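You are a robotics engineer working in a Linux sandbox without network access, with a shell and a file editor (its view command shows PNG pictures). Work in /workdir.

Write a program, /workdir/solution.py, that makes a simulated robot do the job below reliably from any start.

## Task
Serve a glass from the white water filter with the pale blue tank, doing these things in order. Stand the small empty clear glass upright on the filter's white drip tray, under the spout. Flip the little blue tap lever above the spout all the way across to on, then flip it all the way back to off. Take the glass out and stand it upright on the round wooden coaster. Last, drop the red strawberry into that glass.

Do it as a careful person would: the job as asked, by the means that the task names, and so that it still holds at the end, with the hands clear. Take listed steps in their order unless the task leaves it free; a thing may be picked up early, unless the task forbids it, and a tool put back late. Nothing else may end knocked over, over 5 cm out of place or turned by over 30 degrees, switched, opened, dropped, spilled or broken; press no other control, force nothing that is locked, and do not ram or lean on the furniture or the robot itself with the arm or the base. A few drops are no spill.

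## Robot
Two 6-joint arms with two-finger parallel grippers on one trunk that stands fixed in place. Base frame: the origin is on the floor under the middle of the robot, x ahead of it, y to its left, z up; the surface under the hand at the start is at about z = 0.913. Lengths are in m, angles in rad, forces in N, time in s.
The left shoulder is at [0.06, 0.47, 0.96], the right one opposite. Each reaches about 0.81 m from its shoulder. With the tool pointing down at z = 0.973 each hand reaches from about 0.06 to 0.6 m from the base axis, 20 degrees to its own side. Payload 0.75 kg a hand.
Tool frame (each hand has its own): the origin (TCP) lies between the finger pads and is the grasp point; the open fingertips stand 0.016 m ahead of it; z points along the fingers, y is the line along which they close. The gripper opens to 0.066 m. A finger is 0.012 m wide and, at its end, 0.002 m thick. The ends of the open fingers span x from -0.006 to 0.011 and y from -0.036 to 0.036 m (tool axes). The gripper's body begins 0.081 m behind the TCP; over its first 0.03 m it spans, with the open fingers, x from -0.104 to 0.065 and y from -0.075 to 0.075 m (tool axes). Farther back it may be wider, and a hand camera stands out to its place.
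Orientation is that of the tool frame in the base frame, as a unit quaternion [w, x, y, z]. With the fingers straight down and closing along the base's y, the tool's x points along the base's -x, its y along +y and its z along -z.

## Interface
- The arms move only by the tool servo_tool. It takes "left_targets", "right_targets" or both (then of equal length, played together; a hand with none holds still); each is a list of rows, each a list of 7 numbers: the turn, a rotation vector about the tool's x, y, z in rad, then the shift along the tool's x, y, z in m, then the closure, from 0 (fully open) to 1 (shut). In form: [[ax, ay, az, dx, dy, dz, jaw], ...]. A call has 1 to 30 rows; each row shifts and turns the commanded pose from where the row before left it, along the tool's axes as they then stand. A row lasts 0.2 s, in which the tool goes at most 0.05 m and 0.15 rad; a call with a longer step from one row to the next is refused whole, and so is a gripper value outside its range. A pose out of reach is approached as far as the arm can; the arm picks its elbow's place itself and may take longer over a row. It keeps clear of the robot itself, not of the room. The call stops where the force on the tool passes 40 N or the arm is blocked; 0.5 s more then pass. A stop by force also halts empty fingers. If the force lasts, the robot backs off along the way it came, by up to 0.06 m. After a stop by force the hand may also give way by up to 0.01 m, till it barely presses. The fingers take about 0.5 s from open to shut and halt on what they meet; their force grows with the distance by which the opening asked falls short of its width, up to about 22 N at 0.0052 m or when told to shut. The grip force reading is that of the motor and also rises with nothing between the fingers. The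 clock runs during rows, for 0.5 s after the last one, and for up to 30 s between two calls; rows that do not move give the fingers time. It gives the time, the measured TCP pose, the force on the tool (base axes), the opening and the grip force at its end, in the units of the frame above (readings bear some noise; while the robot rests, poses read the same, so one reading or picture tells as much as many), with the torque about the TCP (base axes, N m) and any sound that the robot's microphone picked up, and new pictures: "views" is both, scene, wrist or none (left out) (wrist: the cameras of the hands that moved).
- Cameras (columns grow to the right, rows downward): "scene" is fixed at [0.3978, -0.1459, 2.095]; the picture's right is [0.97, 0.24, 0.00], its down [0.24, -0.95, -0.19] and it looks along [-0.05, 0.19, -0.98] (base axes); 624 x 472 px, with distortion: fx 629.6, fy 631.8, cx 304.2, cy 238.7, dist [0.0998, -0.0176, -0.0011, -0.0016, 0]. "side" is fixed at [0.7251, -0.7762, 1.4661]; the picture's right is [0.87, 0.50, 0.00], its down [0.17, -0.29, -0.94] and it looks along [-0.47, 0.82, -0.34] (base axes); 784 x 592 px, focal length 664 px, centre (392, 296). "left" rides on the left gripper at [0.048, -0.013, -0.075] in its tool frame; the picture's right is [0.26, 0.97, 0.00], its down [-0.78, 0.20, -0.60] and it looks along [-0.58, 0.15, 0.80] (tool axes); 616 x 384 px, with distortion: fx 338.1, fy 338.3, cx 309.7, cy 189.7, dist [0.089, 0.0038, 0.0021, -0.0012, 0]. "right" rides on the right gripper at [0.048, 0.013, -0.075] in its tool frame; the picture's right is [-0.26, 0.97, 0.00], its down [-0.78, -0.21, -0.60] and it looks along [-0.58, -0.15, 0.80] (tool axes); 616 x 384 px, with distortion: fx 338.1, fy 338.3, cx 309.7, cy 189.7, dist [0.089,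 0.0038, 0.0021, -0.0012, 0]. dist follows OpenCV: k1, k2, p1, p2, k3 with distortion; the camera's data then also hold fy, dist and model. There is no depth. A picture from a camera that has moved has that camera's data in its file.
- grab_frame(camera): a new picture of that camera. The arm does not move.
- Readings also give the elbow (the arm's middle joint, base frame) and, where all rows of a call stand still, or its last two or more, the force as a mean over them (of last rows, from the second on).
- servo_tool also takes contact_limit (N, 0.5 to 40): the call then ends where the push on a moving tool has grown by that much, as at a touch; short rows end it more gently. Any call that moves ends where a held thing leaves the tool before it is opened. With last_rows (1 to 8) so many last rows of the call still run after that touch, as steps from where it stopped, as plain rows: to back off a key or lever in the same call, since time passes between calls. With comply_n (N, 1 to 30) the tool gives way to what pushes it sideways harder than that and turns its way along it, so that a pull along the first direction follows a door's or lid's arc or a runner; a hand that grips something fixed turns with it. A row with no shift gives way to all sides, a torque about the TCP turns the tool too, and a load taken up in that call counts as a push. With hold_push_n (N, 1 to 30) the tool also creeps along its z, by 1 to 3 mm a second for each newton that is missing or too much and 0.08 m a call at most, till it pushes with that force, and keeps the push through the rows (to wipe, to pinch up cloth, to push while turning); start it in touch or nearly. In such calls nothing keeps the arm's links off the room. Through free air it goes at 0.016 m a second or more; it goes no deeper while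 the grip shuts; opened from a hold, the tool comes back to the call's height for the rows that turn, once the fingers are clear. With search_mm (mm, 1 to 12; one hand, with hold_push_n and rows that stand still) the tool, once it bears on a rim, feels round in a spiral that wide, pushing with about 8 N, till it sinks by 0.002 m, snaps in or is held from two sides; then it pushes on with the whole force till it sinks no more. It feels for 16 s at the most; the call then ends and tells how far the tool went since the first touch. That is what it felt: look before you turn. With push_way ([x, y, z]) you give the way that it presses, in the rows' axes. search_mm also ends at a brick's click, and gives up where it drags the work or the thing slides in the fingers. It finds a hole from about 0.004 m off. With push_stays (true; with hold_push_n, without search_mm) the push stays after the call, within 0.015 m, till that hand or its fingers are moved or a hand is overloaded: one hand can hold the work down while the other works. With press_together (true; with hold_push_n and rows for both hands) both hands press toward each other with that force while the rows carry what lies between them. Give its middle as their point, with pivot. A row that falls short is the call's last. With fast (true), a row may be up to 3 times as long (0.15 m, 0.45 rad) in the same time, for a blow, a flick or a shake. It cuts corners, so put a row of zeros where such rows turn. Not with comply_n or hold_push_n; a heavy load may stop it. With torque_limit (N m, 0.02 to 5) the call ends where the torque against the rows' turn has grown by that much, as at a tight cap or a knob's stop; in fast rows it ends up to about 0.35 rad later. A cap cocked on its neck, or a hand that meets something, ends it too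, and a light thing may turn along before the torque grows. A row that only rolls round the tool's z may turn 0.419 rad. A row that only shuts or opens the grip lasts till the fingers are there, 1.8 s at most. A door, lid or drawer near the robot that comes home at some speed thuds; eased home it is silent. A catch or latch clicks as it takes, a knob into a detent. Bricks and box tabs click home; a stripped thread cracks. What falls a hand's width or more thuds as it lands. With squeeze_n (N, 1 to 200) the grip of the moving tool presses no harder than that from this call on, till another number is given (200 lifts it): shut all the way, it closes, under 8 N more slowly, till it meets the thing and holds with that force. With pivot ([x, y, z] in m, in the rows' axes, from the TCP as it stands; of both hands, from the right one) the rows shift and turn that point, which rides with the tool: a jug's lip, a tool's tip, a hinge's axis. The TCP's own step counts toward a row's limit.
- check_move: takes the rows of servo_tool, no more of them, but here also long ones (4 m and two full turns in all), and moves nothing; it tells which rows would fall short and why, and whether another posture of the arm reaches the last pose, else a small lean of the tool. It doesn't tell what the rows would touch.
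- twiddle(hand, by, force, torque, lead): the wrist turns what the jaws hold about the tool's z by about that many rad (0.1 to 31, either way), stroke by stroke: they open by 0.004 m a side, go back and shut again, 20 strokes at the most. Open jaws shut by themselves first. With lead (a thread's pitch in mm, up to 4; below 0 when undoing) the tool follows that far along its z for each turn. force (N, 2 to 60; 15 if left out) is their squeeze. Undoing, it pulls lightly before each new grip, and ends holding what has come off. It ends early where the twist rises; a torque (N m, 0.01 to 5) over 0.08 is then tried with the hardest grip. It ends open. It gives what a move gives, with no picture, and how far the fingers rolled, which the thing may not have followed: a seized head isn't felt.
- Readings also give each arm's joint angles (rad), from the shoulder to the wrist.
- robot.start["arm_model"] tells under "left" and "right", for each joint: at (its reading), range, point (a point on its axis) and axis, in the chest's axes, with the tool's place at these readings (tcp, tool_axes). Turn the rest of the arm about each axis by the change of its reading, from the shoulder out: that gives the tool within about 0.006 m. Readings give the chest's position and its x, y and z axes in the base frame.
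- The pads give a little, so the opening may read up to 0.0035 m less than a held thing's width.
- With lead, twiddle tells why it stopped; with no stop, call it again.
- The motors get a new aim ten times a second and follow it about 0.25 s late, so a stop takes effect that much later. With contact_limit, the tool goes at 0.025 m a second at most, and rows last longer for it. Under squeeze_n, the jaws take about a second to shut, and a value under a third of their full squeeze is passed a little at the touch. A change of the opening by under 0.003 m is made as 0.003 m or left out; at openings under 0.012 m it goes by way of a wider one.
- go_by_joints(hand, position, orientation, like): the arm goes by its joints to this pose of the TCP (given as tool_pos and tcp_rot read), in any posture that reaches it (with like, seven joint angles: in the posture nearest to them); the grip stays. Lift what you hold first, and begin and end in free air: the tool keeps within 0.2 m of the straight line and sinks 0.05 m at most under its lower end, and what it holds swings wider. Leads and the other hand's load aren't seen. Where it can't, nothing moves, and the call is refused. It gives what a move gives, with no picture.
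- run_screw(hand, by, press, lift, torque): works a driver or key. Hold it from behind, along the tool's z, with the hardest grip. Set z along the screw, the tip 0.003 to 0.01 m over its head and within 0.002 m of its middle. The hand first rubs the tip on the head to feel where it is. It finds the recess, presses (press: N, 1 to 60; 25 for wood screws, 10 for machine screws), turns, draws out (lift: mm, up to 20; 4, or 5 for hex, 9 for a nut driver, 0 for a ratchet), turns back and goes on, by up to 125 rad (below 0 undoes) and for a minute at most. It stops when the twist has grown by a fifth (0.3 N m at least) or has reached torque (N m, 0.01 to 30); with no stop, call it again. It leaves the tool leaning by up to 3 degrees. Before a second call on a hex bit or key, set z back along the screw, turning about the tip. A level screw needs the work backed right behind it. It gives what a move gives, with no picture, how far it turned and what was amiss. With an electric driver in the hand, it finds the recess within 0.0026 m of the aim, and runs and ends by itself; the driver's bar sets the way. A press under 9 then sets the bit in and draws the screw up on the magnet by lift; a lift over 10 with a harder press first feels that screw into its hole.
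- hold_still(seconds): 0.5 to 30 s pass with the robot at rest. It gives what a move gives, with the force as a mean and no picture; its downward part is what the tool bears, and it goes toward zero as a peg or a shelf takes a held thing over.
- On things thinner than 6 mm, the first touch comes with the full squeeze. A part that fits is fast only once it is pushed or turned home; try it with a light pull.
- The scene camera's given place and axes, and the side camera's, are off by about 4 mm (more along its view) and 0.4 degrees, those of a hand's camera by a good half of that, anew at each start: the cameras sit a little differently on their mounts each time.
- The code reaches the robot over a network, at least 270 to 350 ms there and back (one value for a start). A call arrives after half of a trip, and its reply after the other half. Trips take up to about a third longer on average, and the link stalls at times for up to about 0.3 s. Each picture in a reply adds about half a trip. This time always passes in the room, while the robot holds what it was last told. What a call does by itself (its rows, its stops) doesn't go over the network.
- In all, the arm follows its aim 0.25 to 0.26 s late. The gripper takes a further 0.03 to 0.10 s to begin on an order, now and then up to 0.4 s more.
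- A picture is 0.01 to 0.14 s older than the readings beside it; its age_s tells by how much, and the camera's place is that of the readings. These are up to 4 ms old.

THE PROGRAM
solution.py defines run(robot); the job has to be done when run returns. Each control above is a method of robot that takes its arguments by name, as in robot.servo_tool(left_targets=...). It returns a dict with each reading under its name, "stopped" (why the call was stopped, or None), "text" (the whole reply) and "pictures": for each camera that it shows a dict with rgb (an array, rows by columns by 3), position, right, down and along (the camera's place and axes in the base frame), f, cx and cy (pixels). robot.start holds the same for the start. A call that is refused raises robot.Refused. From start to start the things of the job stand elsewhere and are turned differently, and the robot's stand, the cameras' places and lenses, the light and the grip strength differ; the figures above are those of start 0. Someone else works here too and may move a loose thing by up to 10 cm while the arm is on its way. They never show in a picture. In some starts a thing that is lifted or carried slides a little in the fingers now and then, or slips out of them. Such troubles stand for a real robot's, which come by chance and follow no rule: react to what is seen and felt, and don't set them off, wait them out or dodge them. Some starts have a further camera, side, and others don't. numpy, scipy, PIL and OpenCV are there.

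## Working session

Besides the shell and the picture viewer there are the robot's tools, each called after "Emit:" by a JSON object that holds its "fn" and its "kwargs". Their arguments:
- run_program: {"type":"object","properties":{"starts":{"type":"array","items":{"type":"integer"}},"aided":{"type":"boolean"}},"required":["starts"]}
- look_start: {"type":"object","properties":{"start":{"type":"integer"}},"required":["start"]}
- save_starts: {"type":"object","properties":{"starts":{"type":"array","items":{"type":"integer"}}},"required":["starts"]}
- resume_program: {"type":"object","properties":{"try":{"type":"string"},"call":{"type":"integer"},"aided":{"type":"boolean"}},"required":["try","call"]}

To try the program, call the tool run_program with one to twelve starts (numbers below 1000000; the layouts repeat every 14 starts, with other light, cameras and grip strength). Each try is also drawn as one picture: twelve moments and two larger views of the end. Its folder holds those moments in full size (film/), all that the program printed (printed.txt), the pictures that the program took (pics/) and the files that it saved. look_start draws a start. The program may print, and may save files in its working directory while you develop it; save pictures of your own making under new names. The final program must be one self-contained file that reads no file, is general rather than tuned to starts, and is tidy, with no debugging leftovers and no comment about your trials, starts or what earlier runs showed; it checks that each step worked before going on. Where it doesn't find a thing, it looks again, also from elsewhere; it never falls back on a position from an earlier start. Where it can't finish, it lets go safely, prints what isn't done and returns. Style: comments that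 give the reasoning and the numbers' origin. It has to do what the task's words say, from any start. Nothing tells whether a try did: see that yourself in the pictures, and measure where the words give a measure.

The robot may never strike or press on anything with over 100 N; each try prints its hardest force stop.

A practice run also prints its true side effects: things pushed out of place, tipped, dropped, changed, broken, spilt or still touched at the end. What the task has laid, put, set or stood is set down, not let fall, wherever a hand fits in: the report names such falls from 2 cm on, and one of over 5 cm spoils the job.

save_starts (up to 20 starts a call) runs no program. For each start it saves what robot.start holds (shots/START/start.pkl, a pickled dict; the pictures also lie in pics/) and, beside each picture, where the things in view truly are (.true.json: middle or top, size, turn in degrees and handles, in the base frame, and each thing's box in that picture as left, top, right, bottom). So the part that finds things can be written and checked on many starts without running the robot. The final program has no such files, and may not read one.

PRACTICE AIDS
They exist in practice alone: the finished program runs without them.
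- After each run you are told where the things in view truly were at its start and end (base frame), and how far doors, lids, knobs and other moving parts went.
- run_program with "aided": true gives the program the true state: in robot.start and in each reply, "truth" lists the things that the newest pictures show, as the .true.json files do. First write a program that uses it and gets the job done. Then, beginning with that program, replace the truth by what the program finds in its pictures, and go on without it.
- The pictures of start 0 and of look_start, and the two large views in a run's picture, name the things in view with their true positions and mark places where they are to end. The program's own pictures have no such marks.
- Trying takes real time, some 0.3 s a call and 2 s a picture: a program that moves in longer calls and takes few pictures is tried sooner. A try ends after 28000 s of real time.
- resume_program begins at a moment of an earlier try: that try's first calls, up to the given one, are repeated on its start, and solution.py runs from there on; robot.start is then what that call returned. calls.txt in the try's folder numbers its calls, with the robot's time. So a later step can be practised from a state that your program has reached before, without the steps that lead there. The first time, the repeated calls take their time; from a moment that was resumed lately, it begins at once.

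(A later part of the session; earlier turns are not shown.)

```bash
cd /workdir && cat src/e_arm.py
```

```text
# ---------------------------------------------------------------------------------- the arms

# Link sizes as robot.start["arm_model"] gives them; the upper arm leans forward at angle zero.
UPPER_ARM, UPPER_LEAN, FOREARM, WRIST_TO_TCP = 0.3058, 0.1962, 0.300, 0.1997

# Straight edges of the open finger on the tool's +y side, as pairs of ends in the tool frame.
FINGER_EDGES = np.array([
    [[9.9, 35.6, 10.4], [17.0, 49.3, -23.3]], [[8.9, 31.9, 12.8], [0.7, 31.6, 12.3]],
    [[0.5, 30.9, 7.3], [-32.5, 47.7, -29.7]], [[4.8, 34.1, -9.7], [11.7, 37.9, -45.6]],
    [[2.0, 34.2, -8.7], [-9.1, 37.1, -39.6]], [[10.4, 33.0, 7.8], [19.0, 37.7, -37.0]]]) / 1000
MIRROR = np.array([1, -1, 1])
OPEN_WIDTH = 0.066

# Stages of matching a picture with the map: how far a patch may lie off and half its size, in
# cells of 2 mm.  The wide search tells the tiles apart by their tones.  The narrow one is for a
# camera too low for that: it stays under half a tile, so that it cannot slip to the next.
WIDE_SEARCH, NARROW_SEARCH = ((24, 17), (5, 12), (3, 12)), ((5, 11), (3, 11))


def aim(yaw, dip):
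    """Tool axes with the fingers towards `yaw`, `dip` below level, and the camera on top."""
    return rot_z(yaw) @ rot_y(np.pi / 2 + dip) @ rot_z(np.pi)


class Arm:
    """Kinematics of one arm, with joint angles signed as those of the right one."""

    def __init__(self, side, start):
        model = start["arm_model"][side]
        self.side = side
        self.shoulder = np.array(start["chest position"]) + model["point"][1]
        self.signs = np.array([-1, 1, 1, -1, 1, -1]) if side == "left" else np.ones(6)
        self.limits = np.delete(np.array(model["range"]), 2, axis=0)
        self.stretch_cost = 7.0

    def elbow(self, joints):
        return self.shoulder + (rot_z(joints[0]) @ rot_y(joints[1] + UPPER_LEAN))[:, 2] * UPPER_ARM

    def pose(self, joints):
        forearm = rot_z(joints[0]) @ rot_y(joints[1] + joints[2])
        axes = forearm @ rot_z(joints[3]) @ rot_y(joints[4]) @ rot_z(joints[5])
        return axes, self.elbow(joints) + forearm[:, 2] * FOREARM + axes[:, 2] * WRIST_TO_TCP

    def joints(self, axes, position):
        """Angles with the elbow up and the wrist bent forward, for one pose or an array of them.

        A pose out of reach gives the stretched arm."""
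        x, y, z = np.moveaxis(position - axes[..., 2] * WRIST_TO_TCP - self.shoulder, -1, 0)
        span = np.minimum(np.sqrt(x * x + y * y + z * z), UPPER_ARM + FOREARM - 1e-6)
        waist, slope = np.arctan2(y, x), np.arctan2(np.hypot(x, y), z)
        upper = slope - np.arccos((UPPER_ARM ** 2 + span ** 2 - FOREARM ** 2) / (2 * UPPER_ARM * span))
        fore = slope + np.arccos((FOREARM ** 2 + span ** 2 - UPPER_ARM ** 2) / (2 * FOREARM * span))
        forearm = Rotation.from_euler("ZY", np.stack([waist, fore], -1)).as_matrix()
        m = np.swapaxes(forearm, -1, -2) @ axes
        return np.stack([waist, upper - UPPER_LEAN, fore - upper + UPPER_LEAN,
                         np.arctan2(m[..., 1, 2], m[..., 0, 2]), np.arccos(np.clip(m[..., 2, 2], -1, 1)),
                         np.arctan2(m[..., 2, 1], -m[..., 2, 0])], -1)

    def strain(self, joints):
        """A cost for awkward postures; infinite for those that are not to be used.

        With the elbow nearly straight, the joints' friction alone reads as almost the 40 N that
        stop a move.  With the wrist nearly straight, its two rolls race."""
        room = np.minimum(joints - self.limits[:, 0], self.limits[:, 1] - joints).min(-1)
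        elbow, wrist = joints[..., 2], joints[..., 4]
        cost = (self.stretch_cost * ramp(elbow, 66 * DEG, 40 * DEG) ** 2
                + 2 * ramp(elbow, 135 * DEG, 155 * DEG) ** 2
                + 2 * ramp(wrist, 35 * DEG, 12 * DEG) ** 2 + 2 * ramp(room, 30 * DEG, 8 * DEG) ** 2)
        unfit = (room < 8 * DEG) | (elbow < 40 * DEG) | (elbow > 155 * DEG) | (wrist < 12 * DEG)
        return np.where(unfit, np.inf, cost)

    def lag(self, joints):
        """Reading minus command of each joint while it turns the minus way and the plus way.

        Shoulder and elbow lag only while they lift, the shoulder more the farther out it holds
        the arm; the others lag a little both ways."""
        out = apart(self.pose(joints)[1], self.shoulder)
        return np.array([[0.15, 0.3 + 3.4 * out, 1.1, 0.2, 0.2, 0.2],
                         [-0.15, 0.05, -0.1, -0.2, -0.2, -0.2]]) * DEG


def between(a, b, step=0.012, angle=0.05):
    """Evenly spaced poses from a (left out) to b."""
    swing = turn_vector(b[0] @ a[0].T)
    count = int(max(np.linalg.norm(b[1] - a[1]) / step, np.linalg.norm(swing) / angle) + 1)
    return [(turn(swing * t) @ a[0], a[1] + (b[1] - a[1]) * t)
            for t in np.arange(1, count + 1) / count]


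def camera_error(view):
    """Shift and turn of a wrist camera on its mount, from where its picture shows the open fingers.

    `view` is placed in the tool frame.  The mount can be off by more than the room beside the glass."""
    grey = np.log(blur(np.float32(view.rgb), 1.0) + 10).mean(2)
    slope = np.dstack([cv2.Sobel(grey, -1, 1, 0), cv2.Sobel(grey, -1, 0, 1)]) / 8
    edges = np.concatenate([FINGER_EDGES, FINGER_EDGES * MIRROR])
    points = np.linspace(edges[:, 0], edges[:, 1], 24, axis=1)
    ends = view.pixels(edges)
    normals = (ends[:, 1] - ends[:, 0])[:, ::-1] * (1, -1)
    normals /= np.linalg.norm(normals, axis=1, keepdims=True)

    # Roughly: the shift, out to five times its usual size, at which most edges show.
    shifts = np.mgrid[-10:10.1, -8:8.1:0.8, -10:10.1].reshape(3, -1).T / 1000
    found = view.sample(blur(slope, 1.2), points[:, ::2].reshape(-1, 3) - shifts[:, None])
    contrast = np.einsum("seki,ei->se", found.reshape(len(shifts), len(edges), 12, 2), normals) / 12
    error = np.r_[shifts[np.tanh(abs(contrast) / 0.02).sum(1).argmax()], 0, 0, 0]

    # Finely: where the edges truly lie in the picture, in three stretches each.
    position, axes = view.position, view.axes
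    view.position = position + error[:3]
    offsets, owners, pixels = np.arange(-4, 4.1, 0.5), [], []
    for edge, line in enumerate(view.pixels(points)):
        for stretch in np.split(line, 3):
            uv = np.float32(stretch[:, None] + offsets[:, None] * normals[edge])
            across = cv2.remap(slope, uv[..., 0], uv[..., 1], cv2.INTER_LINEAR) @ normals[edge]
            strength = abs(across.mean(0))
            k = strength.argmax()
            if 0 < k < len(offsets) - 1 and strength[k] > 0.012:
                owners.append(edge)
                pixels.append(stretch[4] + normals[edge] * (offsets[k] + vertex(*strength[k - 1:k + 2]) / 2))
    view.position = position
    if len(pixels) < 18:
        return None
    rays = view.rays(pixels)

    def misfit(e):
        planes = np.cross(*np.moveaxis(edges[owners] - position - e[:3], 1, 0))
        off = (planes * (rays @ turn(e[3:]).T)).sum(1) / np.linalg.norm(planes, axis=1)
        return np.r_[off * view.lens[0, 0] / 0.5, e[:3] / 0.003, e[3:] / 0.003]

    fit = least_squares(misfit, error, loss="soft_l1", x_scale=0.002)
    return (turn(fit.x[3:]) @ axes, position + fit.x[:3]) if np.median(abs(fit.fun)) < 1.5 else None


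class Hand(Arm):
    """An arm as it is driven: poses given to it and told by it are true ones, in the map's frame."""

    def __init__(self, robot, side):
        super().__init__(side, robot.start)
        self.robot, self.reply = robot, robot.start
        self.command = self.read_pose()
        self.home = self.read_joints()
        self.barred = []  # postures to which the robot has found no way
        self.jaw = 0.0
        self.lag_bias = np.zeros((2, 6))
        self.error = np.zeros(6)  # true minus read: the turn about the tool's axes, then the shift
        self.error_known_at = None  # the joint angles at the last match with the map
        self.mount = None
        self.calibrate(robot.start["pictures"][side])

    def read_pose(self):
        w, x, y, z = self.reply[self.side + "_tcp_rot"]
        return Rotation.from_quat([x, y, z, w]).as_matrix(), np.array(self.reply[self.side + "_tool_pos"])

    def read_joints(self):
        return np.delete(self.reply[self.side + "_joint angles"], 2) * self.signs

    def width(self):
        return self.reply[self.side + "_width"]

    def true_pose(self, error=None):
        error = self.error if error is None else error
        axes, position = self.read_pose()
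        return axes @ turn(error[:3]), position + error[3:]

    def calibrate(self, picture):
        view = View(picture)
        axes, position = self.read_pose()
        view.axes, view.position = axes.T @ view.axes, axes.T @ (view.position - position)
        measured = camera_error(view)
        self.calibrated = measured is not None
        self.mount = measured or (view.axes, view.position)

    # ------------------------------------------------------------------------------ moving

    def joints_for(self, axes, position):
        """The joint readings at which the hand truly has this pose."""
        return self.joints(axes @ turn(self.error[:3]).T, position - self.error[3:])

    def joint_errors(self):
        """The reading's error as offsets of the joints, which hold roughly in other postures too."""
        return self.joints(*self.true_pose()) - self.joints(*self.read_pose())

    def check_stop(self):
        if self.reply["stopped"]:
            self.command = self.read_pose()
            if self.read_joints()[2] < 60 * DEG:  # friction may have done it: stretch less from now on
                self.stretch_cost *= 2
            raise Trouble(self.reply["stopped"])

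    def swing(self, joints):
        """Go to a posture by the joints; for long ways and big turns of the wrist, in free air."""
        axes, position = self.pose(joints)
        true_axes, true_position = self.pose(joints + self.joint_errors())
        x, y, z, w = Rotation.from_matrix(axes).as_quat()
        try:
            self.reply = self.robot.go_by_joints(
                hand=self.side, position=position.tolist(), orientation=[w, x, y, z],
                like=np.insert(joints * self.signs, 2, 0).tolist())
        except self.robot.Refused as refusal:
            self.barred.append(joints)
            raise Trouble(str(refusal)) from refusal
        self.command, self.error_known_at = (axes, position), None
        self.error = np.r_[turn_vector(axes.T @ true_axes), true_position - position]
        self.check_stop()

    def commands_along(self, poses):
        """Commands that take the true hand through the poses, the joints' lag allowed for."""
        joints = self.read_joints()
        lag = joints - self.joints(*self.command)
        turned, way, commands = np.zeros(6), np.zeros(6), []
        for pose in poses:
            target = self.joints_for(*pose)
            step, joints = target - joints, target
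            turned = np.where(step * way < 0, 0, turned) + abs(step)
            way = np.where(step == 0, way, np.sign(step))
            minus, plus = self.lag(joints) + self.lag_bias
            # A joint that is to stay within a fifth of a degree is left stuck where it is.
            lag += ramp(turned, 0.05 * DEG, 0.2 * DEG) * (np.where(way > 0, plus, minus) - lag)
            commands.append(self.pose(joints - lag))
        return commands, way * (turned > 0.6 * DEG)

    def send(self, commands, look, end_width=None, **options):
        """Play commanded poses, one a row; then take the fingers to `end_width`, if one is given."""
        rows = []
        for command in commands:
            for axes, position in between(self.command, command, 0.045, 0.14):
                before, origin = self.command
                rows.append([*turn_vector(before.T @ axes).tolist(),
                             *(before.T @ (position - origin)).tolist(), self.jaw])
                self.command = axes, position
        if end_width is not None:
            self.jaw = float(1 - end_width / OPEN_WIDTH)
            rows.append([0.0] * 6 + [self.jaw])
        for first in range(0, len(rows), 30):
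            views = "wrist" if look and first + 30 >= len(rows) else "none"
            self.reply = self.robot.servo_tool(**{self.side + "_targets": rows[first:first + 30]},
                                               views=views, **options)
            self.check_stop()

    def move(self, *poses, step=0.012, look=True, in_air=True, end_width=None):
        """Move along straight lines through true poses, `step` a row."""
        stations = [self.true_pose(), *poses]
        path = [p for a, b in zip(stations, stations[1:]) for p in between(a, b, step, 5 * step)]
        commands, ways = self.commands_along(path)
        self.send(commands, look, end_width)
        if in_air:  # joints that have just been turning show their lag under the present load
            joints = self.read_joints()
            extra = joints - self.joints(*self.command) - self.lag(joints)
            self.lag_bias += 0.5 * np.array([ways < 0, ways > 0]) * (
                np.clip(extra, -DEG, DEG) - self.lag_bias)

    def set_fingers(self, width, squeeze=200, look=False):
        """Open or close to this width, pressing with `squeeze` newtons at most (200: no limit)."""
        self.send([], look, width, squeeze_n=squeeze)

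    # ------------------------------------------------------------------------------ seeing

    def place_camera(self, view, error):
        axes, position = self.true_pose(error)
        view.axes, view.position = axes @ self.mount[0], position + axes @ self.mount[1]

    def finger_outlines(self):
        """Corner points of each finger and of the carriage that it sits on, in the tool frame."""
        finger = [[11, 32, 15], [11, 37, 15], [-2, 31, 15], [-3, 36, 14], [19, 37, -40],
                  [19, 52, -26], [-36, 48, -32], [-30, 40, -45], [-20, 66, -30]]
        carriage = [[17, 42, -28], [17, 110, -30], [-40, 110, -30], [-40, 46, -36], [20, 42, -50]]
        shift = np.array([0, (self.width() - OPEN_WIDTH) / 2, 0])
        return [(np.array(part) / 1000 + shift) * side
                for part in (finger, carriage) for side in (1, MIRROR)]

    def look(self, counter, outlines=()):
        """The newest wrist picture, truly placed; `outlines` are things that hide the counter."""
        picture = self.reply["pictures"].pop(self.side, None)
        picture = picture or self.robot.grab_frame(camera=self.side)["pictures"][self.side]
        if not self.calibrated and self.jaw == 0:
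            self.calibrate(picture)
        view = View(picture)
        view.axes, view.position = self.mount
        for outline in self.finger_outlines():
            view.hide(outline, 3)
        joints = self.read_joints()
        if self.error_known_at is not None and abs(joints - self.error_known_at).max() < 0.6:
            doubt = np.repeat([1.2 * DEG, 0.004], 3)  # what the play of the joints adds in a move
            searches = [(self.error, WIDE_SEARCH), (self.error, NARROW_SEARCH)]
        else:
            doubt = np.repeat([5 * DEG, 0.015], 3)  # all that the readings may be off
            tilts = np.vstack([np.zeros(6), np.eye(6)[:2], -np.eye(6)[:2]]) * 5 * DEG
            searches = [(guess, WIDE_SEARCH) for guess in (self.error, *tilts)]
        found = (self.match(view, counter, outlines, *search, doubt) for search in searches)
        error = next((error for error in found if error is not None), None)
        view.matched = error is not None
        if view.matched:
            self.error, self.error_known_at = error, joints
        self.place_camera(view, self.error)
        return view

    def match(self, view, counter, outlines, error, stages, doubt):
        """Search from `error` for the error at which the picture lies on the map; None if it won't."""
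        fingers = view.free
        for slack, half in stages:
            self.place_camera(view, error)
            view.free = fingers.copy()
            for outline in outlines:
                view.hide(outline, 4)
            pairs = counter.matches(view, slack, half)
            view.free = fingers
            if len(pairs) >= 10 and slack > 5:
                agree = cv2.findHomography(pairs[:, :2], pairs[:, 2:], cv2.RANSAC, 0.003)[1]
                pairs = pairs[agree.ravel() > 0]
            if len(pairs) < 10:
                return None
            pixels = view.pixels(np.c_[pairs[:, :2], np.full(len(pairs), COUNTER_Z)])

            def misfit(e):
                self.place_camera(view, e)
                off = (view.on_level(pixels, COUNTER_Z)[:, :2] - pairs[:, 2:]).ravel() / 0.001
                # Patches overlap about ninefold, so each counts a third as much as it seems to.
                return np.r_[np.sign(off) * np.sqrt(np.log1p(off ** 2)) / 2, (e - self.error) / doubt]

            error = least_squares(misfit, error, x_scale=doubt).x
            self.place_camera(view, error)
            good = np.linalg.norm(view.on_level(pixels, COUNTER_Z)[:, :2] - pairs[:, 2:], axis=1) < 0.0013
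        count, share = (40, 0.7) if stages is WIDE_SEARCH else (12, 0.5)  # wide ones can fit by chance
        plausible = np.linalg.norm(error[:3]) < 14 * DEG and np.linalg.norm(error[3:]) < 0.055
        return error if good.sum() >= count and good.mean() > share and plausible else None
```

```bash
cd /workdir && cat src/g_job.py
```

```text
# ---------------------------------------------------------------------------------- the job

WORK_MIDDLE = np.array([0.42, 0, COUNTER_Z])  # of the part of the counter that the hands reach
GRIP_DEPTH = 0.022  # the fingers hold the glass this far under its rim
CARRY_Z = (TRAY_Z + FILTER_BOXES["nozzle"][0][2] - GLASS_H) / 2  # as clear of tray as of nozzle
LEVER_GAP = 0.020  # the fingers' opening round the lever: room to go in, and little idle travel
BERRY_SQUEEZE = 4  # newtons; soft fruit dents from about 7


class Job:
    def __init__(self, robot):
        self.robot, self.room = robot, Room()
        self.hands = [Hand(robot, side) for side in ("left", "right")]
        self.grip = None  # the grip with which a hand is at a thing, or holds it
        self.holding = False
        self.flipped_on = False
        self.overhead = None  # the picture that the map is made from
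        self.glass_guesses = []
        self.lever = Thing("lever", 0.005, 0.023)

    # ------------------------------------------------------------------------------ looking

    def picture(self, camera):
        view = View(self.robot.grab_frame(camera=camera)["pictures"][camera])
        for hand in self.hands:
            axes, position = hand.true_pose()
            for *centre, radius in hand_balls(hand.side, hand.width()):
                view.hide(ellipsoid(position + axes @ centre - UP * radius, radius, 2 * radius), 6)
        return view

    def look(self, hand):
        return hand.look(self.room.counter, self.room.outlines())

    def survey(self):
        """Map the counter from above, and find the filter and whatever is lost."""
        room = self.room
        for hand in self.hands:
            self.park(hand)
        view = self.overhead = self.picture("scene")
        others = (self.picture(camera) for camera in self.robot.start["pictures"])
        found = (find_filter(v) for v in itertools.chain([view], others))
        room.filter = next(filter(None, found), room.filter)
        if room.filter is None:
            raise Trouble("no camera shows the water filter")
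        self.glance(view)
        room.counter = Counter(view, room.outlines())
        self.glass_guesses = self.guess_glass(view)
        if room.glass.foot is None and not room.glass.not_at and self.glass_guesses:
            room.glass.foot = self.glass_guesses[0]
            room.counter = Counter(view, room.outlines())

    def glance(self, view):
        """Bring the coaster and the strawberry up to date from the overhead picture."""
        for thing in (self.room.coaster, self.room.berry):
            places = find_outline(view, thing.colour, thing.outline(WORK_MIDDLE), WORK_MIDDLE, 0.55, 0.002, 4)
            ranked = [(score * roundness(view, foot + UP * thing.height / 2, thing.radius)
                       * 0.7 ** sum(apart(foot, place) < 0.02 for place in thing.not_at), *foot)
                      for score, foot in places if foot[0] < 0.75]
            score, *foot = max(ranked, default=(0,))
            # Only a clear sight overrules what is known: an arm or the glass may be over the thing.
            if score > (0.25 if thing.foot is None else 0.45):
                if thing.foot is None or apart(foot, thing.foot) > 0.012:
                    thing.foot = np.array(foot)
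                    thing.seen_at = thing.foot if score > 0.45 else thing.seen_at

    def guess_glass(self, view):
        """Where the overhead picture shows a rim over bare counter; a wrist camera has to confirm it."""
        room, grid = self.room, work_grid(0.0015)
        points = grid.points(COUNTER_Z)
        bare = ((grid.x < 0.72) & (room.tray_gap(points) > 0.02)
                & (room.counter.grid.value(room.counter.clutter_gap, points) > 0.02)
                & (room.counter.grid.value(room.counter.edge_gap, points) > 0.025))
        # The thick base shows as a disc that is paler than the counter round it.
        grey = np.log(grid.plan(view, COUNTER_Z + 0.008)[0].min(2) + 10)
        base = ramp(grid.disc_mean(grey, 0, 0.018) - grid.disc_mean(grey, 0.026, 0.042), 0, 0.15)
        # Among the appliances at the back and the sides, much else is round and clear.
        remote = ramp(grid.distance(WORK_MIDDLE), 0.2, 0.45)
        scores = (ring_scores(view, grid, COUNTER_Z + GLASS_H) + 0.1 * base - 0.15 * remote) * bare
        for place in room.glass.not_at:
            scores[grid.distance(place) < 0.02] *= 0.7
        return [foot for score, foot in grid.peaks(scores, COUNTER_Z, 3, 0.06) if score > 0.15]

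    def glass_sightings(self, view, near, reach):
        """What looks most like the glass within `reach` and right at `near`, as (score, foot)."""
        room = self.room
        room.hide_spout(view)
        grid = Grid.around(near, reach + 0.035, 0.001)
        support = room.support(grid.points(COUNTER_Z))
        within = grid.distance(near) <= reach
        for level in np.unique(support[within]):
            z = level + GLASS_H
            rings = ring_scores(view, grid, z) * (within & (support == level))
            tops = [top for _, top in grid.peaks(rings, z, 2, 0.01)]
            if level == room.support(near):
                tops.append(at_height(near, z))
            for top in tops:
                edges, middle = fit_rim(view, top)
                top = view.on_level(view.pixels(middle), z)[0]  # the level is surer than the rim's size
                ring_score = rings[grid.distance(top) < 0.002].max(initial=0)
                foot = top - UP * GLASS_H
                aside = ramp(apart(foot, view.position), GLASS_R, 2 * GLASS_R)  # no flanks from above
                yield (2 * ring_score + 3 * edges + aside * flanks(view, foot)) / (5 + aside), foot

    def colour_sightings(self, thing, view, near, reach):
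        """The same for the coaster or the strawberry, which are told by colour and outline."""
        room, free = self.room, view.free
        if thing is room.berry and room.glass.foot is not None:
            # Little else can show pink on the glass's floor, so a faint patch will do there.
            floor = room.glass.foot + UP * 0.008
            score, foot = find_outline(view, pinkness, thing.outline(floor), floor, 0.015, 0.001)[0]
            yield score + 0.25, foot
        if thing is room.coaster and room.glass.foot is not None:  # water takes the wood's colour away
            view.free = free.copy()
            view.hide(cylinder(room.glass.foot, GLASS_BASE_R, GLASS_H, GLASS_R), 2)
        near = at_height(near, COUNTER_Z if thing is room.coaster else room.support(near))
        best = find_outline(view, thing.colour, thing.outline(near), near, reach, 0.0015)[0][1]
        for foot in (best, near):  # once more, for the outline depends on the place
            yield find_outline(view, thing.colour, thing.outline(foot), foot, 0.008, 0.0007)[0]
        view.free = free

    def spot(self, thing, view, near, reach=0.13):
        """The thing's foot if a wrist picture shows it within `reach`, which allows for a shove.

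        In full view the glass scores about 0.7 and the others 0.8; chance gives 0.4 and 0.5."""
        if thing is self.room.glass:
            least, sightings = 0.5, self.glass_sightings(view, near, reach)
        else:
            least, sightings = 0.62, self.colour_sightings(thing, view, near, reach)
        # Where it was last seen, it need not show as well as it must to be found anew.
        score, *foot = max((score * (1.25 if thing.was_seen_at(foot) else 1), *foot)
                           for score, foot in sightings)
        if score > 1.12 * least:
            thing.seen_at = np.array(foot)
        return np.array(foot) if score > least else None

    def follow(self, thing, view):
        """Find the thing again in a wrist picture and tell how far it has moved."""
        foot = self.spot(thing, view, thing.foot)
        if foot is None:
            thing.lose()
            raise Trouble(f"the {thing.name} is not where it was")
        before, thing.foot = thing.foot, foot
        return apart(foot, before)

    def filter_has_moved(self):
        """Whether its body and tank lie otherwise in the overhead picture than at the survey.

        In place, the two pictures correlate by 0.99; a shift of 10 mm takes that under 0.9."""
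        view = self.picture("scene")
        points = self.room.filter.to_room(lattice((50, -110, 0), (240, 110, 0), 3) + UP * SPOUT_TOP)[None]
        shown = view.sample(view.free, points) > 250
        before, now = (view.sample(v.rgb, points)[shown].ravel() for v in (self.overhead, view))
        return len(now) > 0 and np.corrcoef(before, now)[0, 1] < 0.9

    def follow_tray(self, view):
        """Place the filter by the dark ring round its grille, if the picture shows that."""
        place = self.room.filter
        grid = Grid.around(place.origin, GRILLE_R + 0.025, 0.001)
        scores = ring_scores(view, grid, TRAY_Z, GRILLE_R) * (grid.distance(place.origin) < 0.015)
        score, middle = grid.peaks(scores, 0, 1, 0)[0]
        if score > 0.35:
            place.origin = middle
        return score > 0.35

    def locate(self, thing):
        """If the thing is lost, look for it: from above, then with a wrist camera place by place."""
        room = self.room
        if thing.foot is not None:
            return
        self.survey()
        places = [*([] if thing.seen_at is None else [thing.seen_at]),
                  *(self.glass_guesses if thing is room.glass else []), *thing.not_at[-1:],
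                  self.under_spout(),
                  *((x, y) for x in (0.36, 0.54) for y in (0, -0.18, 0.18, -0.36, 0.36))]
        for place in places:
            if thing.foot is not None:
                return
            place = at_height(place, COUNTER_Z)
            # From 0.2 m the camera takes in a wide patch, and the hand stays above an unseen glass.
            poses = [(grip, grip.pose(np.r_[place, yaw], 0.2))
                     for grip in self.grips(room.glass) for yaw in np.arange(-90, 91, 15) * DEG]
            costs = [room.costs(grip, [pose])[0][0] for grip, pose in poses]
            grip, pose = poses[np.argmin(costs)]
            if min(costs) < 4:
                self.travel(grip.hand, pose)
                thing.foot = self.spot(thing, self.look(grip.hand), place, 0.16)
        if thing.foot is None:
            raise Trouble(f"no camera shows the {thing.name}")

    # ------------------------------------------------------------------------------ getting about

    def withdraw(self):
        """Back off from the thing that a hand is at, the way it came."""
        grip, self.grip = self.grip, None
        if grip is not None:
            station = grip.station()
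            grip.hand.move(grip.pose(station, 0.03), look=False)
            grip.hand.move(grip.pose(station, 0.11), step=0.025, look=not grip.hand.jaw)
            if grip.hand.jaw:  # open fingers leave the camera the widest view
                grip.hand.set_fingers(OPEN_WIDTH, look=True)

    def swing(self, hand, joints):
        self.withdraw()
        if abs(joints - hand.read_joints()).max() > 3 * DEG:
            for posture in self.room.passage(hand, hand.read_joints(), joints):
                hand.swing(posture)

    def park(self, hand):
        self.swing(hand, hand.home)

    def travel(self, hand, pose):
        """Bring a hand to a pose in free air, with the other one out of its way."""
        for other in self.hands:
            if other is not hand:
                self.park(other)
        self.swing(hand, hand.joints(*pose) - hand.joint_errors())

    def come_near(self, grip, yaw, find):
        """Bring a hand to where it sees the thing; `find` tells how far a picture shifts it."""
        hand, thing = grip.hand, grip.thing
        thing.tried_from.append((hand.side, yaw))
        self.travel(hand, grip.pose(np.r_[thing.foot, yaw], self.room.WAY_IN))
        view = self.look(hand)
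        shift = find(view)
        if not view.matched:
            raise Trouble("the wrist picture does not match the counter")
        if shift > 0.025 or not self.room.ways_in(grip, thing.foot, [yaw]):
            raise Trouble(f"the {thing.name} is not quite where it was thought to be")
        if abs(hand.width() - grip.opening) > 0.003:
            hand.set_fingers(grip.opening)
        self.grip = grip

    def close_in(self, yaw, find, backs, side_tolerance):
        """Bring the fingers round the thing by way of these distances, looking at each."""
        grip, hand, thing = self.grip, self.grip.hand, self.grip.thing
        for back in backs:
            for _ in range(3):
                hand.move(grip.pose(np.r_[thing.foot, yaw], back))
                if find(self.look(hand)) > 0.01:
                    raise Trouble(f"the {thing.name} has moved")
                goal = grip.pose(np.r_[thing.foot, yaw], back)[1]
                miss = abs((hand.true_pose()[1] - goal) @ rot_z(yaw))
                # Far out there is time to make up for a miss in the next step.
                if (miss < np.array([0.003, side_tolerance, 0.003]) + 0.1 * back).all():
                    break
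            if miss.max() > 0.006 + 0.1 * back:
                raise Trouble(f"the hand does not get to the {thing.name}")

    # ------------------------------------------------------------------------------ carrying

    def grips(self, thing):
        """The ways of holding a thing.  Only flat ones pass under the spout; steep ones reach near."""
        if thing is self.room.glass:
            return [Grip(hand, thing, dip * DEG, (0.004, 0, GRIP_DEPTH - GLASS_H), OPEN_WIDTH)
                    for hand in self.hands for dip in (25, 30, 35, 45)]
        # The fruit's middle goes 6 mm ahead of the TCP, which keeps the fingertips off the counter.
        return [Grip(hand, thing, dip, 0.006 * aim(0, dip)[:, 2] - UP * BERRY_H / 2, 0.052)
                for hand in self.hands for dip in np.array([50, 60, 75]) * DEG]

    def lifted(self, thing, foot, yaw):
        """The station from which a carry starts or at which it ends."""
        if thing is self.room.glass:
            return np.r_[foot[:2], CARRY_Z, yaw]
        return np.r_[foot + UP * 0.035, yaw]

    def plan(self, thing, start, end):
        """The best way for one hand to take a thing from start to end: (cost, grip, yaw, yaw)."""
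        room = self.room
        options = [(*pair, grip) for grip in self.grips(thing)
                   for pair in pairings(room.ways_in(grip, start), room.ways_in(grip, end))[:3]]
        best = np.inf, None, None, None
        for cost, yaw, end_yaw, grip in sorted(options, key=lambda option: option[0])[:10]:
            if cost < best[0]:
                cost += room.route(grip, self.lifted(thing, start, yaw), self.lifted(thing, end, end_yaw))[0]
                if cost < best[0]:
                    best = cost, grip, yaw, end_yaw
        return best

    def relay_spot(self, thing, end):
        """A free spot at which the thing can change hands or grips on its way: (cost, spot)."""
< truncated lines 283-366 >
... leg in [[start]] + np.array_split(path, (len(path) + 3) // 4):
                if self.hold_is_poor() and not any_hold:
                    raise Trouble("the glass has slid in the fingers")
                view = self.go_with_load(leg, step=0.015)
                if watch:
                    watch(view)
                # If the place has moved, or the thing hangs lower, the way has to be planned anew.
                if apart(target(), planned) > 0.012 or grip.offset[2] < offset[2] - 0.007:
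                    break
            else:
                return yaw
        raise Trouble(f"the {thing.name} does not get to its place")

    def set_down(self, place, yaw):
        """Lower the held thing until what is under it stops the hand, and let go."""
        grip, place = self.grip, at_height(place, self.room.support(place))
        # The fruit is not pressed down: that would dent it or push it out of the light grip.
        depths = (0.004, 0.008, 0.012, 0.016) if grip.thing is self.room.glass else (0,)
        for height in (0.005, *np.negative(depths)):
            self.go_with_load([np.r_[place + UP * height, yaw]], step=0.005, in_air=height > 0)
            if height < 0 and grip.thing.foot[2] > place[2] + height + 0.0025:
                break
        grip.thing.foot = at_height(grip.thing.foot, place[2])
        self.holding = False
        grip.hand.set_fingers(grip.opening)
        self.withdraw()
        view = self.look(grip.hand)
        self.follow(grip.thing, view)
        return view

    def fetch(self, thing, target, watch=None):
        """Pick the thing up and bring it over `target()`, by way of a free spot if need be."""
        self.withdraw()
        self.glance(self.picture("scene"))
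        cost, grip, yaw, end_yaw = self.plan(thing, thing.foot, target())
        relay_cost, spot = self.relay_spot(thing, target()) if cost > 5 else (np.inf, None)
        if relay_cost + 2 < cost:
            _, grip, yaw, end_yaw = self.plan(thing, thing.foot, spot)
            self.pick(grip, yaw)
            self.set_down(spot, self.carry(lambda: spot, end_yaw))
            cost, grip, yaw, end_yaw = self.plan(thing, thing.foot, target())
        if grip is None:
            raise Trouble(f"no hand gets the {thing.name} to its place")
        self.pick(grip, yaw)
        return self.carry(target, end_yaw, watch)

    def put_by(self):
        """Put down what is held: the strawberry where it came from, the glass as near by as can be."""
        room, grip = self.room, self.grip
        here = grip.station()
        if grip.thing is room.berry:
            spot = grip.taken_from
            if room.glass.foot is None:  # it may stand anywhere, so keep above its rim on the way
                self.carry(lambda: at_height(spot, COASTER_Z + GLASS_H), here[3])
        elif room.bears_glass(here[:3]):
            return self.set_down(here[:3], here[3])
        else:
            spots = [spot for spot in room.free_spots(grip.thing) if room.ways_in(grip, spot)]
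            spot = min([*spots, grip.taken_from], key=lambda spot: apart(spot, here))
        return self.set_down(spot, self.carry(lambda: spot, here[3], any_hold=True))

    def recover(self):
        """After trouble: put down what is held and back off."""
        grip = self.grip
        if self.holding and self.still_held():
            try:
                self.put_by()
            except Trouble:
                if self.holding and self.still_held():
                    self.set_down(grip.station()[:3], grip.station()[3])
        if self.holding:  # it has slipped out: see where it has got to
            self.holding, fell_from, grip.thing.foot = False, grip.thing.foot, None
            grip.hand.set_fingers(grip.opening)
            self.withdraw()
            grip.thing.foot = self.spot(grip.thing, self.look(grip.hand), fell_from)
        self.withdraw()

    # ------------------------------------------------------------------------------ the steps

    def under_spout(self):
        return at_height(self.room.filter.origin, TRAY_Z)

    def glass_is_at(self, place, tolerance):
        foot = self.room.glass.foot
        return foot is not None and apart(foot, place) < tolerance

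    def glass_to_tray(self):
        self.locate(self.room.glass)
        # The stream is 14 mm across at most and the glass 53 mm inside: 12 mm off leaves room.
        if not self.glass_is_at(self.under_spout(), 0.012):
            seen = []
            yaw = self.fetch(self.room.glass, self.under_spout,
                             lambda view: seen.append(self.follow_tray(view)))
            if not any(seen[-3:]) and self.filter_has_moved():  # a bright camera burns the ring out
                self.recover()
                self.survey()
                raise Trouble("the tray is not where it was")
            self.set_down(self.under_spout(), yaw)
            self.check_under_spout()

    def check_under_spout(self):
        if not self.glass_is_at(self.under_spout(), 0.012):
            raise Trouble("the glass does not stand under the spout")

    def see_lever(self, view, reach=0.018):
        """Which way the lever leans, or None.  Its place also tells the filter's, within `reach`."""
        room, place = self.room, self.room.filter
        # A camera's colour cast can make white look blue.  So the lever's edge is put half way
        # between the tint of the spout's top and that of the bluest patch above it.
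        top = lattice((-10, -14, 0), (55, 14, 0), 7) + UP * SPOUT_TOP
        white = np.median(blue_tint(view.sample(view.rgb, place.to_room(top)[None])))
        grid = Grid.around(place.to_room(LEVER_PIVOT), reach + 0.008, 0.001)
        rgb, valid = grid.plan(view, SPOUT_TOP + 0.014)
        span = max(grid.disc_mean(blue_tint(rgb) * valid, 0, 0.0025).max() - white, 0.1)
        # A part of the lever would fit any lean, so all of it has to show.
        fits = {state: find_outline(view, lambda rgb: ramp((blue_tint(rgb) - white) / span, 0.3, 0.6),
                                    place.lever(state), place.origin, reach, 0.0004, shown=0.95)[0]
                for state in LEVER_LEANS}
        state = max(fits, key=lambda state: fits[state][0])
        score, origin = fits[state]
        if score < 0.62:
            return None
        if self.glass_is_at(place.origin, GRILLE_R):  # it rides along when the filter slides
            room.glass.foot = room.glass.foot + origin - place.origin
        place.origin = origin
        self.lever.foot = place.to_room(LEVER_PIVOT + (0.015 * LEVER_LEANS[state], 0, 0))
        return state

    def follow_lever(self, view):
        before = self.lever.foot
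        if self.see_lever(view) is None:
            raise Trouble("the lever is not to be seen")
        return apart(before, self.lever.foot)

    def reach_lever(self):
        """Put the fingers round the lever's top from the side, and give the hand's yaw."""
        room, place = self.room, self.room.filter
        self.lever.foot = place.to_room(LEVER_PIVOT + (0.005, 0, 0))
        # Nearly square to the lever's way: a slanting finger would slide off it.
        yaws = place.yaw + np.array([-82, -76, -70, 70, 76, 82]) * DEG
        grips = [Grip(hand, self.lever, dip * DEG, (0, 0, -0.017), LEVER_GAP)
                 for hand in self.hands for dip in (25, 30, 35)]
        ways = [(*way, grip) for grip in grips
                for way in room.ways_in(grip, place.to_room(LEVER_PIVOT + (0.013, 0, 0)), yaws)]
        if not ways:
            raise Trouble("no hand gets to the lever")
        _, yaw, _, grip = min(ways, key=lambda way: way[0])

        def follow_both(view):
            moved = self.follow_lever(view)
            if not self.flipped_on:
                self.follow(room.glass, view)
                self.check_under_spout()
            return moved

        self.come_near(grip, yaw, follow_both)
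        self.close_in(yaw, follow_both, [0.07], 0.003)
        self.close_in(yaw, self.follow_lever, (0.035, 0.015, 0), 0.003)
        return yaw

    def flip_lever(self, yaw, state):
        """Pinch the lever, roll it over to `state`, let go and see that it has snapped home.

        A plain push takes nearly the force that slides the whole filter, and the finger can ride
        over the lever's top.  A pinch holds on, and turns the lever by a pair of forces."""
        grip, hand, place = self.grip, self.grip.hand, self.room.filter
        way = place.axes[:, 0] * np.sign(LEVER_LEANS[state])
        miss = np.zeros(3)  # friction holds the arm back alike each time, so a new try aims beyond
        for roll in np.array([17, 21, 21]) * DEG:  # the lever itself leans by 19 degrees
            axes, position = grip.pose(np.r_[place.to_room(LEVER_PIVOT) + way * 0.006, yaw])
            hand.jaw = 1.0
            try:
                hand.move((turn(np.cross(UP, way) * roll) @ axes, position - miss), step=0.02,
                          in_air=False, end_width=LEVER_GAP)
            except Trouble:  # the water may be running, so there is no time to begin afresh
                hand.set_fingers(LEVER_GAP, look=True)
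            # The lever's two ends lie 13 mm apart: a shorter reach cannot take one for the other.
            seen = self.see_lever(self.look(hand), 0.008)
            miss = np.clip(miss + hand.true_pose()[1] - position, -0.005, 0.005)
            if seen is None or np.linalg.norm(grip.station()[:3] - self.lever.foot) > 0.008:
                seen = self.regain_lever(yaw)
            if seen == state:
                return
        raise Trouble(f"the lever does not go to {state}")

    def regain_lever(self, yaw):
        """Back off till the lever shows, go round it again and tell which way it leans.

        This takes as few moves as it can, for the water may be running."""
        grip = self.grip
        for back in (0.025, 0.06):
            grip.hand.move(grip.pose(grip.station(), 0.02), grip.pose(np.r_[self.lever.foot, yaw], back),
                           step=0.02)
            seen = self.see_lever(self.look(grip.hand))
            if seen is not None:
                self.close_in(yaw, self.follow_lever, [0.02, 0] if back > 0.03 else [0], 0.003)
                return seen
        raise Trouble("the lever is not to be seen")

    def work_lever(self):
        if not self.flipped_on:
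            self.glass_to_tray()
        yaw = self.reach_lever()
        grip, hand = self.grip, self.grip.hand
        if not self.flipped_on:
            began = hand.reply["clock"]
            self.flip_lever(yaw, "on")
            self.flipped_on = True
            # The glass would be full in some 11 s, and flipping back takes 3 s.  A short wait makes
            # it about half full, unless a slow flip may have let the water run that long already.
            if hand.reply["clock"] - began < 4.5:
                self.robot.hold_still(seconds=1.5)
        self.flip_lever(yaw, "off")
        hand.move(grip.pose(np.r_[self.lever.foot, yaw]), look=False)
        self.withdraw()
        if self.see_lever(self.look(hand)) != "off":
            raise Trouble("the lever is not seen to be off")

    def on_coaster(self):
        return at_height(self.room.coaster.foot, COASTER_Z)

    def watch_coaster(self, view):
        """Follow the coaster while the glass is on its way; near it, it has to show."""
        room = self.room
        foot = self.spot(room.coaster, view, room.coaster.foot)
        if foot is not None:
            room.coaster.foot = foot
        return foot is not None

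    def glass_to_coaster(self):
        room = self.room
        self.locate(room.coaster)
        self.locate(room.glass)
        # The coaster's radius is 19 mm more than the glass's.
        if not self.glass_is_at(room.coaster.foot, 0.014):
            seen = []
            yaw = self.fetch(room.glass, self.on_coaster, lambda view: seen.append(self.watch_coaster(view)))
            if not any(seen[-2:]):
                room.coaster.lose()
                raise Trouble("the coaster is not where it was")
            self.watch_coaster(self.set_down(room.coaster.foot, yaw))
            if not self.glass_is_at(room.coaster.foot, 0.014):
                raise Trouble("the glass does not stand well on the coaster")

    def over_glass(self):
        """Where the strawberry is let go: just in the glass's mouth, the fingertips over its rim."""
        return self.room.glass.foot + UP * (GLASS_H - 0.003)

    def watch_glass(self, view):
        """Follow the glass while the strawberry is on its way; the fruit hides a part of the rim."""
        room = self.room
        view.hide(room.berry.outline(), 6)
        foot = self.spot(room.glass, view, room.glass.foot, 0.02)
        if foot is not None:
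            room.glass.foot = foot
        return foot is not None

    def berry_to_glass(self):
        room = self.room
        self.glass_to_coaster()
        self.locate(room.berry)
        if self.glass_is_at(room.berry.foot, GLASS_R):
            return
        yaw = self.fetch(room.berry, self.over_glass)
        hand = self.grip.hand
        # From this far short of the glass, most of its rim shows beyond the fruit.
        short = self.over_glass() + UP * 0.025 - heading(yaw) * 0.04
        if not self.watch_glass(self.go_with_load([np.r_[short, yaw]])):
            room.glass.lose()
            raise Trouble("the glass is not where it was")
        self.go_with_load([np.r_[self.over_glass() + UP * height, yaw] for height in (0.014, 0)])
        self.holding, room.berry.foot = False, None
        hand.set_fingers(0.042)
        self.withdraw()
        view = self.look(hand)
        self.follow(room.glass, view)
        room.berry.foot = self.spot(room.berry, view, room.glass.foot)
        if room.berry.foot is None or not self.glass_is_at(room.berry.foot, GLASS_R):
            raise Trouble("the strawberry is not seen in the glass")


def run(robot):
    job = Job(robot)
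    steps = [("find the things", job.survey),
             ("stand the glass on the tray", job.glass_to_tray),
             ("flip the lever on and off", job.work_lever),
             ("stand the glass on the coaster", job.glass_to_coaster),
             ("drop the strawberry into the glass", job.berry_to_glass)]
    tries = 0
    while steps and tries < 8:
        name, step = steps[0]
        try:
            job.recover()
            step()
            steps, tries = steps[1:], 0
        except (Trouble, robot.Refused) as trouble:
            print(f"Trying to {name}: {trouble}.")
            tries += 1
    for hand in job.hands:
        try:
            job.recover()
            job.park(hand)
        except (Trouble, robot.Refused) as trouble:
            print(f"Trying to clear the {hand.side} hand: {trouble}.")
    print("Not done: " + "; ".join(name for name, _ in steps) + "." if steps else "Done.")
```

```bash
cd /workdir && cat src/a_head.py; cat dev/x2.py; cat dev/trace.py; cat dev/tr.sh
```

```text
"""Serve a glass from the water filter, stand it on the coaster and drop the strawberry into it.

The joint readings can be two centimetres and several degrees off, while the open fingers clear
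the glass by only 4 mm a side.  So every wrist picture is matched against the counter's pattern
in the overhead picture.  That puts the hand and the things into one frame, and the hand is
steered in that frame.

The hands work rolled half a turn, wrist camera on top: it then looks down into the glass and
shows its rim as a clear ring, whether the glass is held or standing.

Lengths are in metres and angles in radians.
"""
import functools
import itertools

import cv2
import numpy as np
from scipy.optimize import least_squares, minimize
from scipy.spatial.transform import Rotation

DEG = np.pi / 180
UP = np.array([0.0, 0.0, 1.0])

# Sizes of the things.  The filter's are in its own frame: origin at the middle of the tray's
# grille, which is under the spout, and x from there towards the tank.
COUNTER_Z = 0.913
GLASS_R, GLASS_BASE_R, GLASS_H, GLASS_WALL = 0.029, 0.024, 0.085, 0.0025
COASTER_R, COASTER_Z = 0.048, COUNTER_Z + 0.006
BERRY_R, BERRY_H = 0.015, 0.034
TRAY_Z, TRAY_FRONT, TRAY_HALF, GRILLE_R = COUNTER_Z + 0.016, -0.072, 0.083, 0.050
SPOUT_TOP = COUNTER_Z + 0.170
FILTER_BOXES = {  # name: (low corner, high corner)
    "tray": ((TRAY_FRONT, -TRAY_HALF, COUNTER_Z), (0.213, TRAY_HALF, TRAY_Z)),
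    "body": ((0.065, -0.077, TRAY_Z), (0.205, 0.077, SPOUT_TOP)),
    "spout": ((-0.016, -0.018, SPOUT_TOP - 0.028), (0.065, 0.018, SPOUT_TOP)),
    "nozzle": ((-0.007, -0.007, SPOUT_TOP - 0.040), (0.007, 0.007, SPOUT_TOP)),
    "lever": ((0.009, -0.005, SPOUT_TOP), (0.032, 0.005, SPOUT_TOP + 0.023)),
}
TANK_FOOT, TANK_R, TANK_H = np.array([0.133, 0.0, SPOUT_TOP]), 0.066, 0.150
LEVER_PIVOT = np.array([0.020, 0.0, SPOUT_TOP])
LEVER_BOX = (-0.0035, -0.004, 0.004), (0.0035, 0.004, 0.023)  # its blue part, upright on the pivot
LEVER_LEANS = {"off": 19 * DEG, "half way": 0.0, "on": -19 * DEG}  # towards the tank


class Trouble(Exception):
    """A step did not work out; the text says what was seen."""


def rot_y(a):
    c, s = np.cos(a), np.sin(a)
    return np.array([[c, 0, s], [0, 1, 0], [-s, 0, c]])


def rot_z(a):
    c, s = np.cos(a), np.sin(a)
    return np.array([[c, -s, 0], [s, c, 0], [0, 0, 1]])


def turn(vector):
    return Rotation.from_rotvec(vector).as_matrix()


def turn_vector(matrix):
    return Rotation.from_matrix(matrix).as_rotvec()


def heading(yaw):
    return np.array([np.cos(yaw), np.sin(yaw), 0.0])


def at_height(point, z):
    return np.array([point[0], point[1], z])


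def apart(a, b):
    """Distance between two points as seen from above."""
    return float(np.hypot(a[0] - b[0], a[1] - b[1]))


def box_corners(low, high):
    return np.array(list(itertools.product(*zip(low, high))))


def lattice(low, high, step):
    """Points that fill a box; its corners and their spacing are given in millimetres."""
    axes = (np.arange(a, b + step / 2, step) for a, b in zip(low, high))
    return np.stack(np.meshgrid(*axes), -1).reshape(-1, 3) / 1000


def ring(count):
    return np.array([heading(2 * np.pi * k / count) for k in range(count)])


def cylinder(foot, radius, height, top_radius=None):
    return np.vstack([foot + ring(24) * radius, foot + ring(24) * (top_radius or radius) + UP * height])


def ellipsoid(foot, radius, height):
    return np.vstack([foot + ring(12) * radius * np.cos(a) + UP * height * (1 + np.sin(a)) / 2
                      for a in np.linspace(-1.3, 1.3, 7)])

def run(robot):
    job=Job(robot)
    for h in job.hands:
        for first in (True,False):
            for lift in (15,25,30,35,45):
                try:
                    h.swing(h.home-np.array([0,lift,0,0,0,0])*DEG); r='ok'
                except Trouble as t: r=str(t)
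                print(h.side,first,lift,r,np.round(h.read_joints()/DEG))
                if first: h.swing(h.home)
            h.swing(h.home)


import pickle, sys, time, traceback
np.set_printoptions(suppress=True, precision=1, linewidth=200)
_LOG=[]; _T=open('trace.txt','w')
def _p(*a): print(*a,file=_T,flush=True)
def _tr(h,name):
    for t in h.reply.get('truth',[]) or []:
        if t['name']==name: return t
def _wrap(cls,name,after=None,before=None):
    f=getattr(cls,name)
    def g(*a,**k):
        if before: before(*a,**k)
        r=f(*a,**k)
        if after: after(r,*a,**k)
        return r
    setattr(cls,name,g)
def _mv(self,*poses,**k): self._goal=poses[-1]
def _look(v,job,h):
    A,p=h.true_pose(); rep=h.reply; goal=getattr(h,'_goal',None); h._goal=None; r=job.room
    who='<'.join(f.name for f in traceback.extract_stack()[-3:-9:-1] if f.name not in('g','run','<lambda>','<module>','_run_code','_run_module_as_main'))
    _LOG.append(dict(tag=who,side=h.side,key=int(v.rgb.sum()),position=v.position,axes=v.axes,lens=v.lens,dist=v.dist,free=v.free.copy()>0,pose=(A,p),width=h.width(),truth=rep.get('truth'),filter=(r.filter.origin,r.filter.yaw),glass=r.glass.foot,coaster=r.coaster.foot,berry=r.berry.foot,holding=job.holding))
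    _LOG[-1]['free']=np.packbits(_LOG[-1]['free'])
    s='' if goal is None else f'miss {(p-goal[1])*1e3} {np.linalg.norm(turn_vector(A@goal[0].T))/DEG:.1f}'
    _p(f'#{len(_LOG)-1} {who} {h.side[0]} t{rep["clock"]:.0f}','' if v.matched else 'NOMATCH',f'p {np.round(p*1e3).astype(int)} err {h.error[:3]/DEG}{h.error[3:]*1e3}',s,f'F{np.linalg.norm(rep[h.side+"_force"]):.0f} w{h.width()*1e3:.1f}/{rep[h.side+"_gripper_force"]:.0f}',rep.get('heard') or '',(_tr(h,'water filter tap') or {}).get('now','') if 'lever' in who else '')
_wrap(Hand,'move',before=_mv); _wrap(Job,'look',after=_look)
_last={}
def _note(name):
    f=globals()[name]
    def g(*a,**k):
        r=f(*a,**k); _last.setdefault(name,[]).append(r); return r
    globals()[name]=g
_note('fit_rim'); _note('find_outline')
def _clear(*a,**k): _last.clear()
def _d(a,b): return None if a is None else (a-b)[:2]*1e3
def _sight(name):
    f=getattr(Job,name)
    def g(j,*a):
        r=list(f(j,*a)); near=a[-2]; j._q=sorted(((round(float(q),2),round(apart(x,near)*1e3)) for q,x in r),reverse=True); j._q=[j._q[0]]+[x for x in j._q if abs(x[1]-j._q[0][1])>4][:1]; return r
    setattr(Job,name,g)
_sight('glass_sightings'); _sight('colour_sightings')
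_wrap(Job,'spot',after=lambda r,j,t,v,near,*a:_p('   ',t.name,_d(r,near),j._q))
_wrap(Job,'filter_has_moved',after=lambda r,j:_p('    filter moved',r))
_wrap(Job,'see_lever',before=_clear,after=lambda r,j,v,*a:_p('    lever',r,[round(x[0][0],2) for x in _last['find_outline']],j.room.filter.origin*1e3))
_wrap(Job,'check_hold',before=_clear,after=lambda r,j,v:_last and _p('    hold',*[round(x[0],2) for x in _last['fit_rim']],j.grip.offset*1e3,'foot',j.room.glass.foot*1e3))
_wrap(Job,'follow_tray',after=lambda r,j,v:_p('    tray',r,j.room.filter.origin*1e3))
_wrap(Job,'pick',before=lambda j,g,yaw:_p('PICK',g.thing.name,g.hand.side,round(g.dip/DEG),round(yaw/DEG),g.thing.foot*1e3))
_wrap(Job,'carry',before=lambda j,t,yaw,*a,**k:_p('CARRY',t()*1e3,round(yaw/DEG)))
_wrap(Job,'survey',after=lambda r,j:_p('SURVEY',j.room.filter.origin*1e3,round(j.room.filter.yaw/DEG,1),[(t.name,t.foot*1e3) for t in j.room.things()]))
_wrap(Hand,'swing',before=lambda h,q:_p('  swing',h.side[0],np.round(q/DEG).astype(int)))
_Tinit=Trouble.__init__
def _ti(self,*a): _Tinit(self,*a); _p('TROUBLE',*a)
Trouble.__init__=_ti
_run=run
def run(robot):
    try: _run(robot)
    finally: pickle.dump(_LOG,open('log.pkl','wb'))
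#!/bin/bash
# usage: tr.sh run [from [to]]  : compact trace
sed -E 's/err \[[^]]*\]\[[^]]*\]//; s/ +/ /g; s/\[ /[/g; s/<[a-z_<]*//; s/array//g' /workdir/runs/$1*/trace.txt | grep -v '^ swing' | awk '/^ /{printf " |%s",$0;next}{printf "\n%s",$0}' | sed -n "${2:-1},${3:-\$}p" | cut -c1-${W:-190}
```

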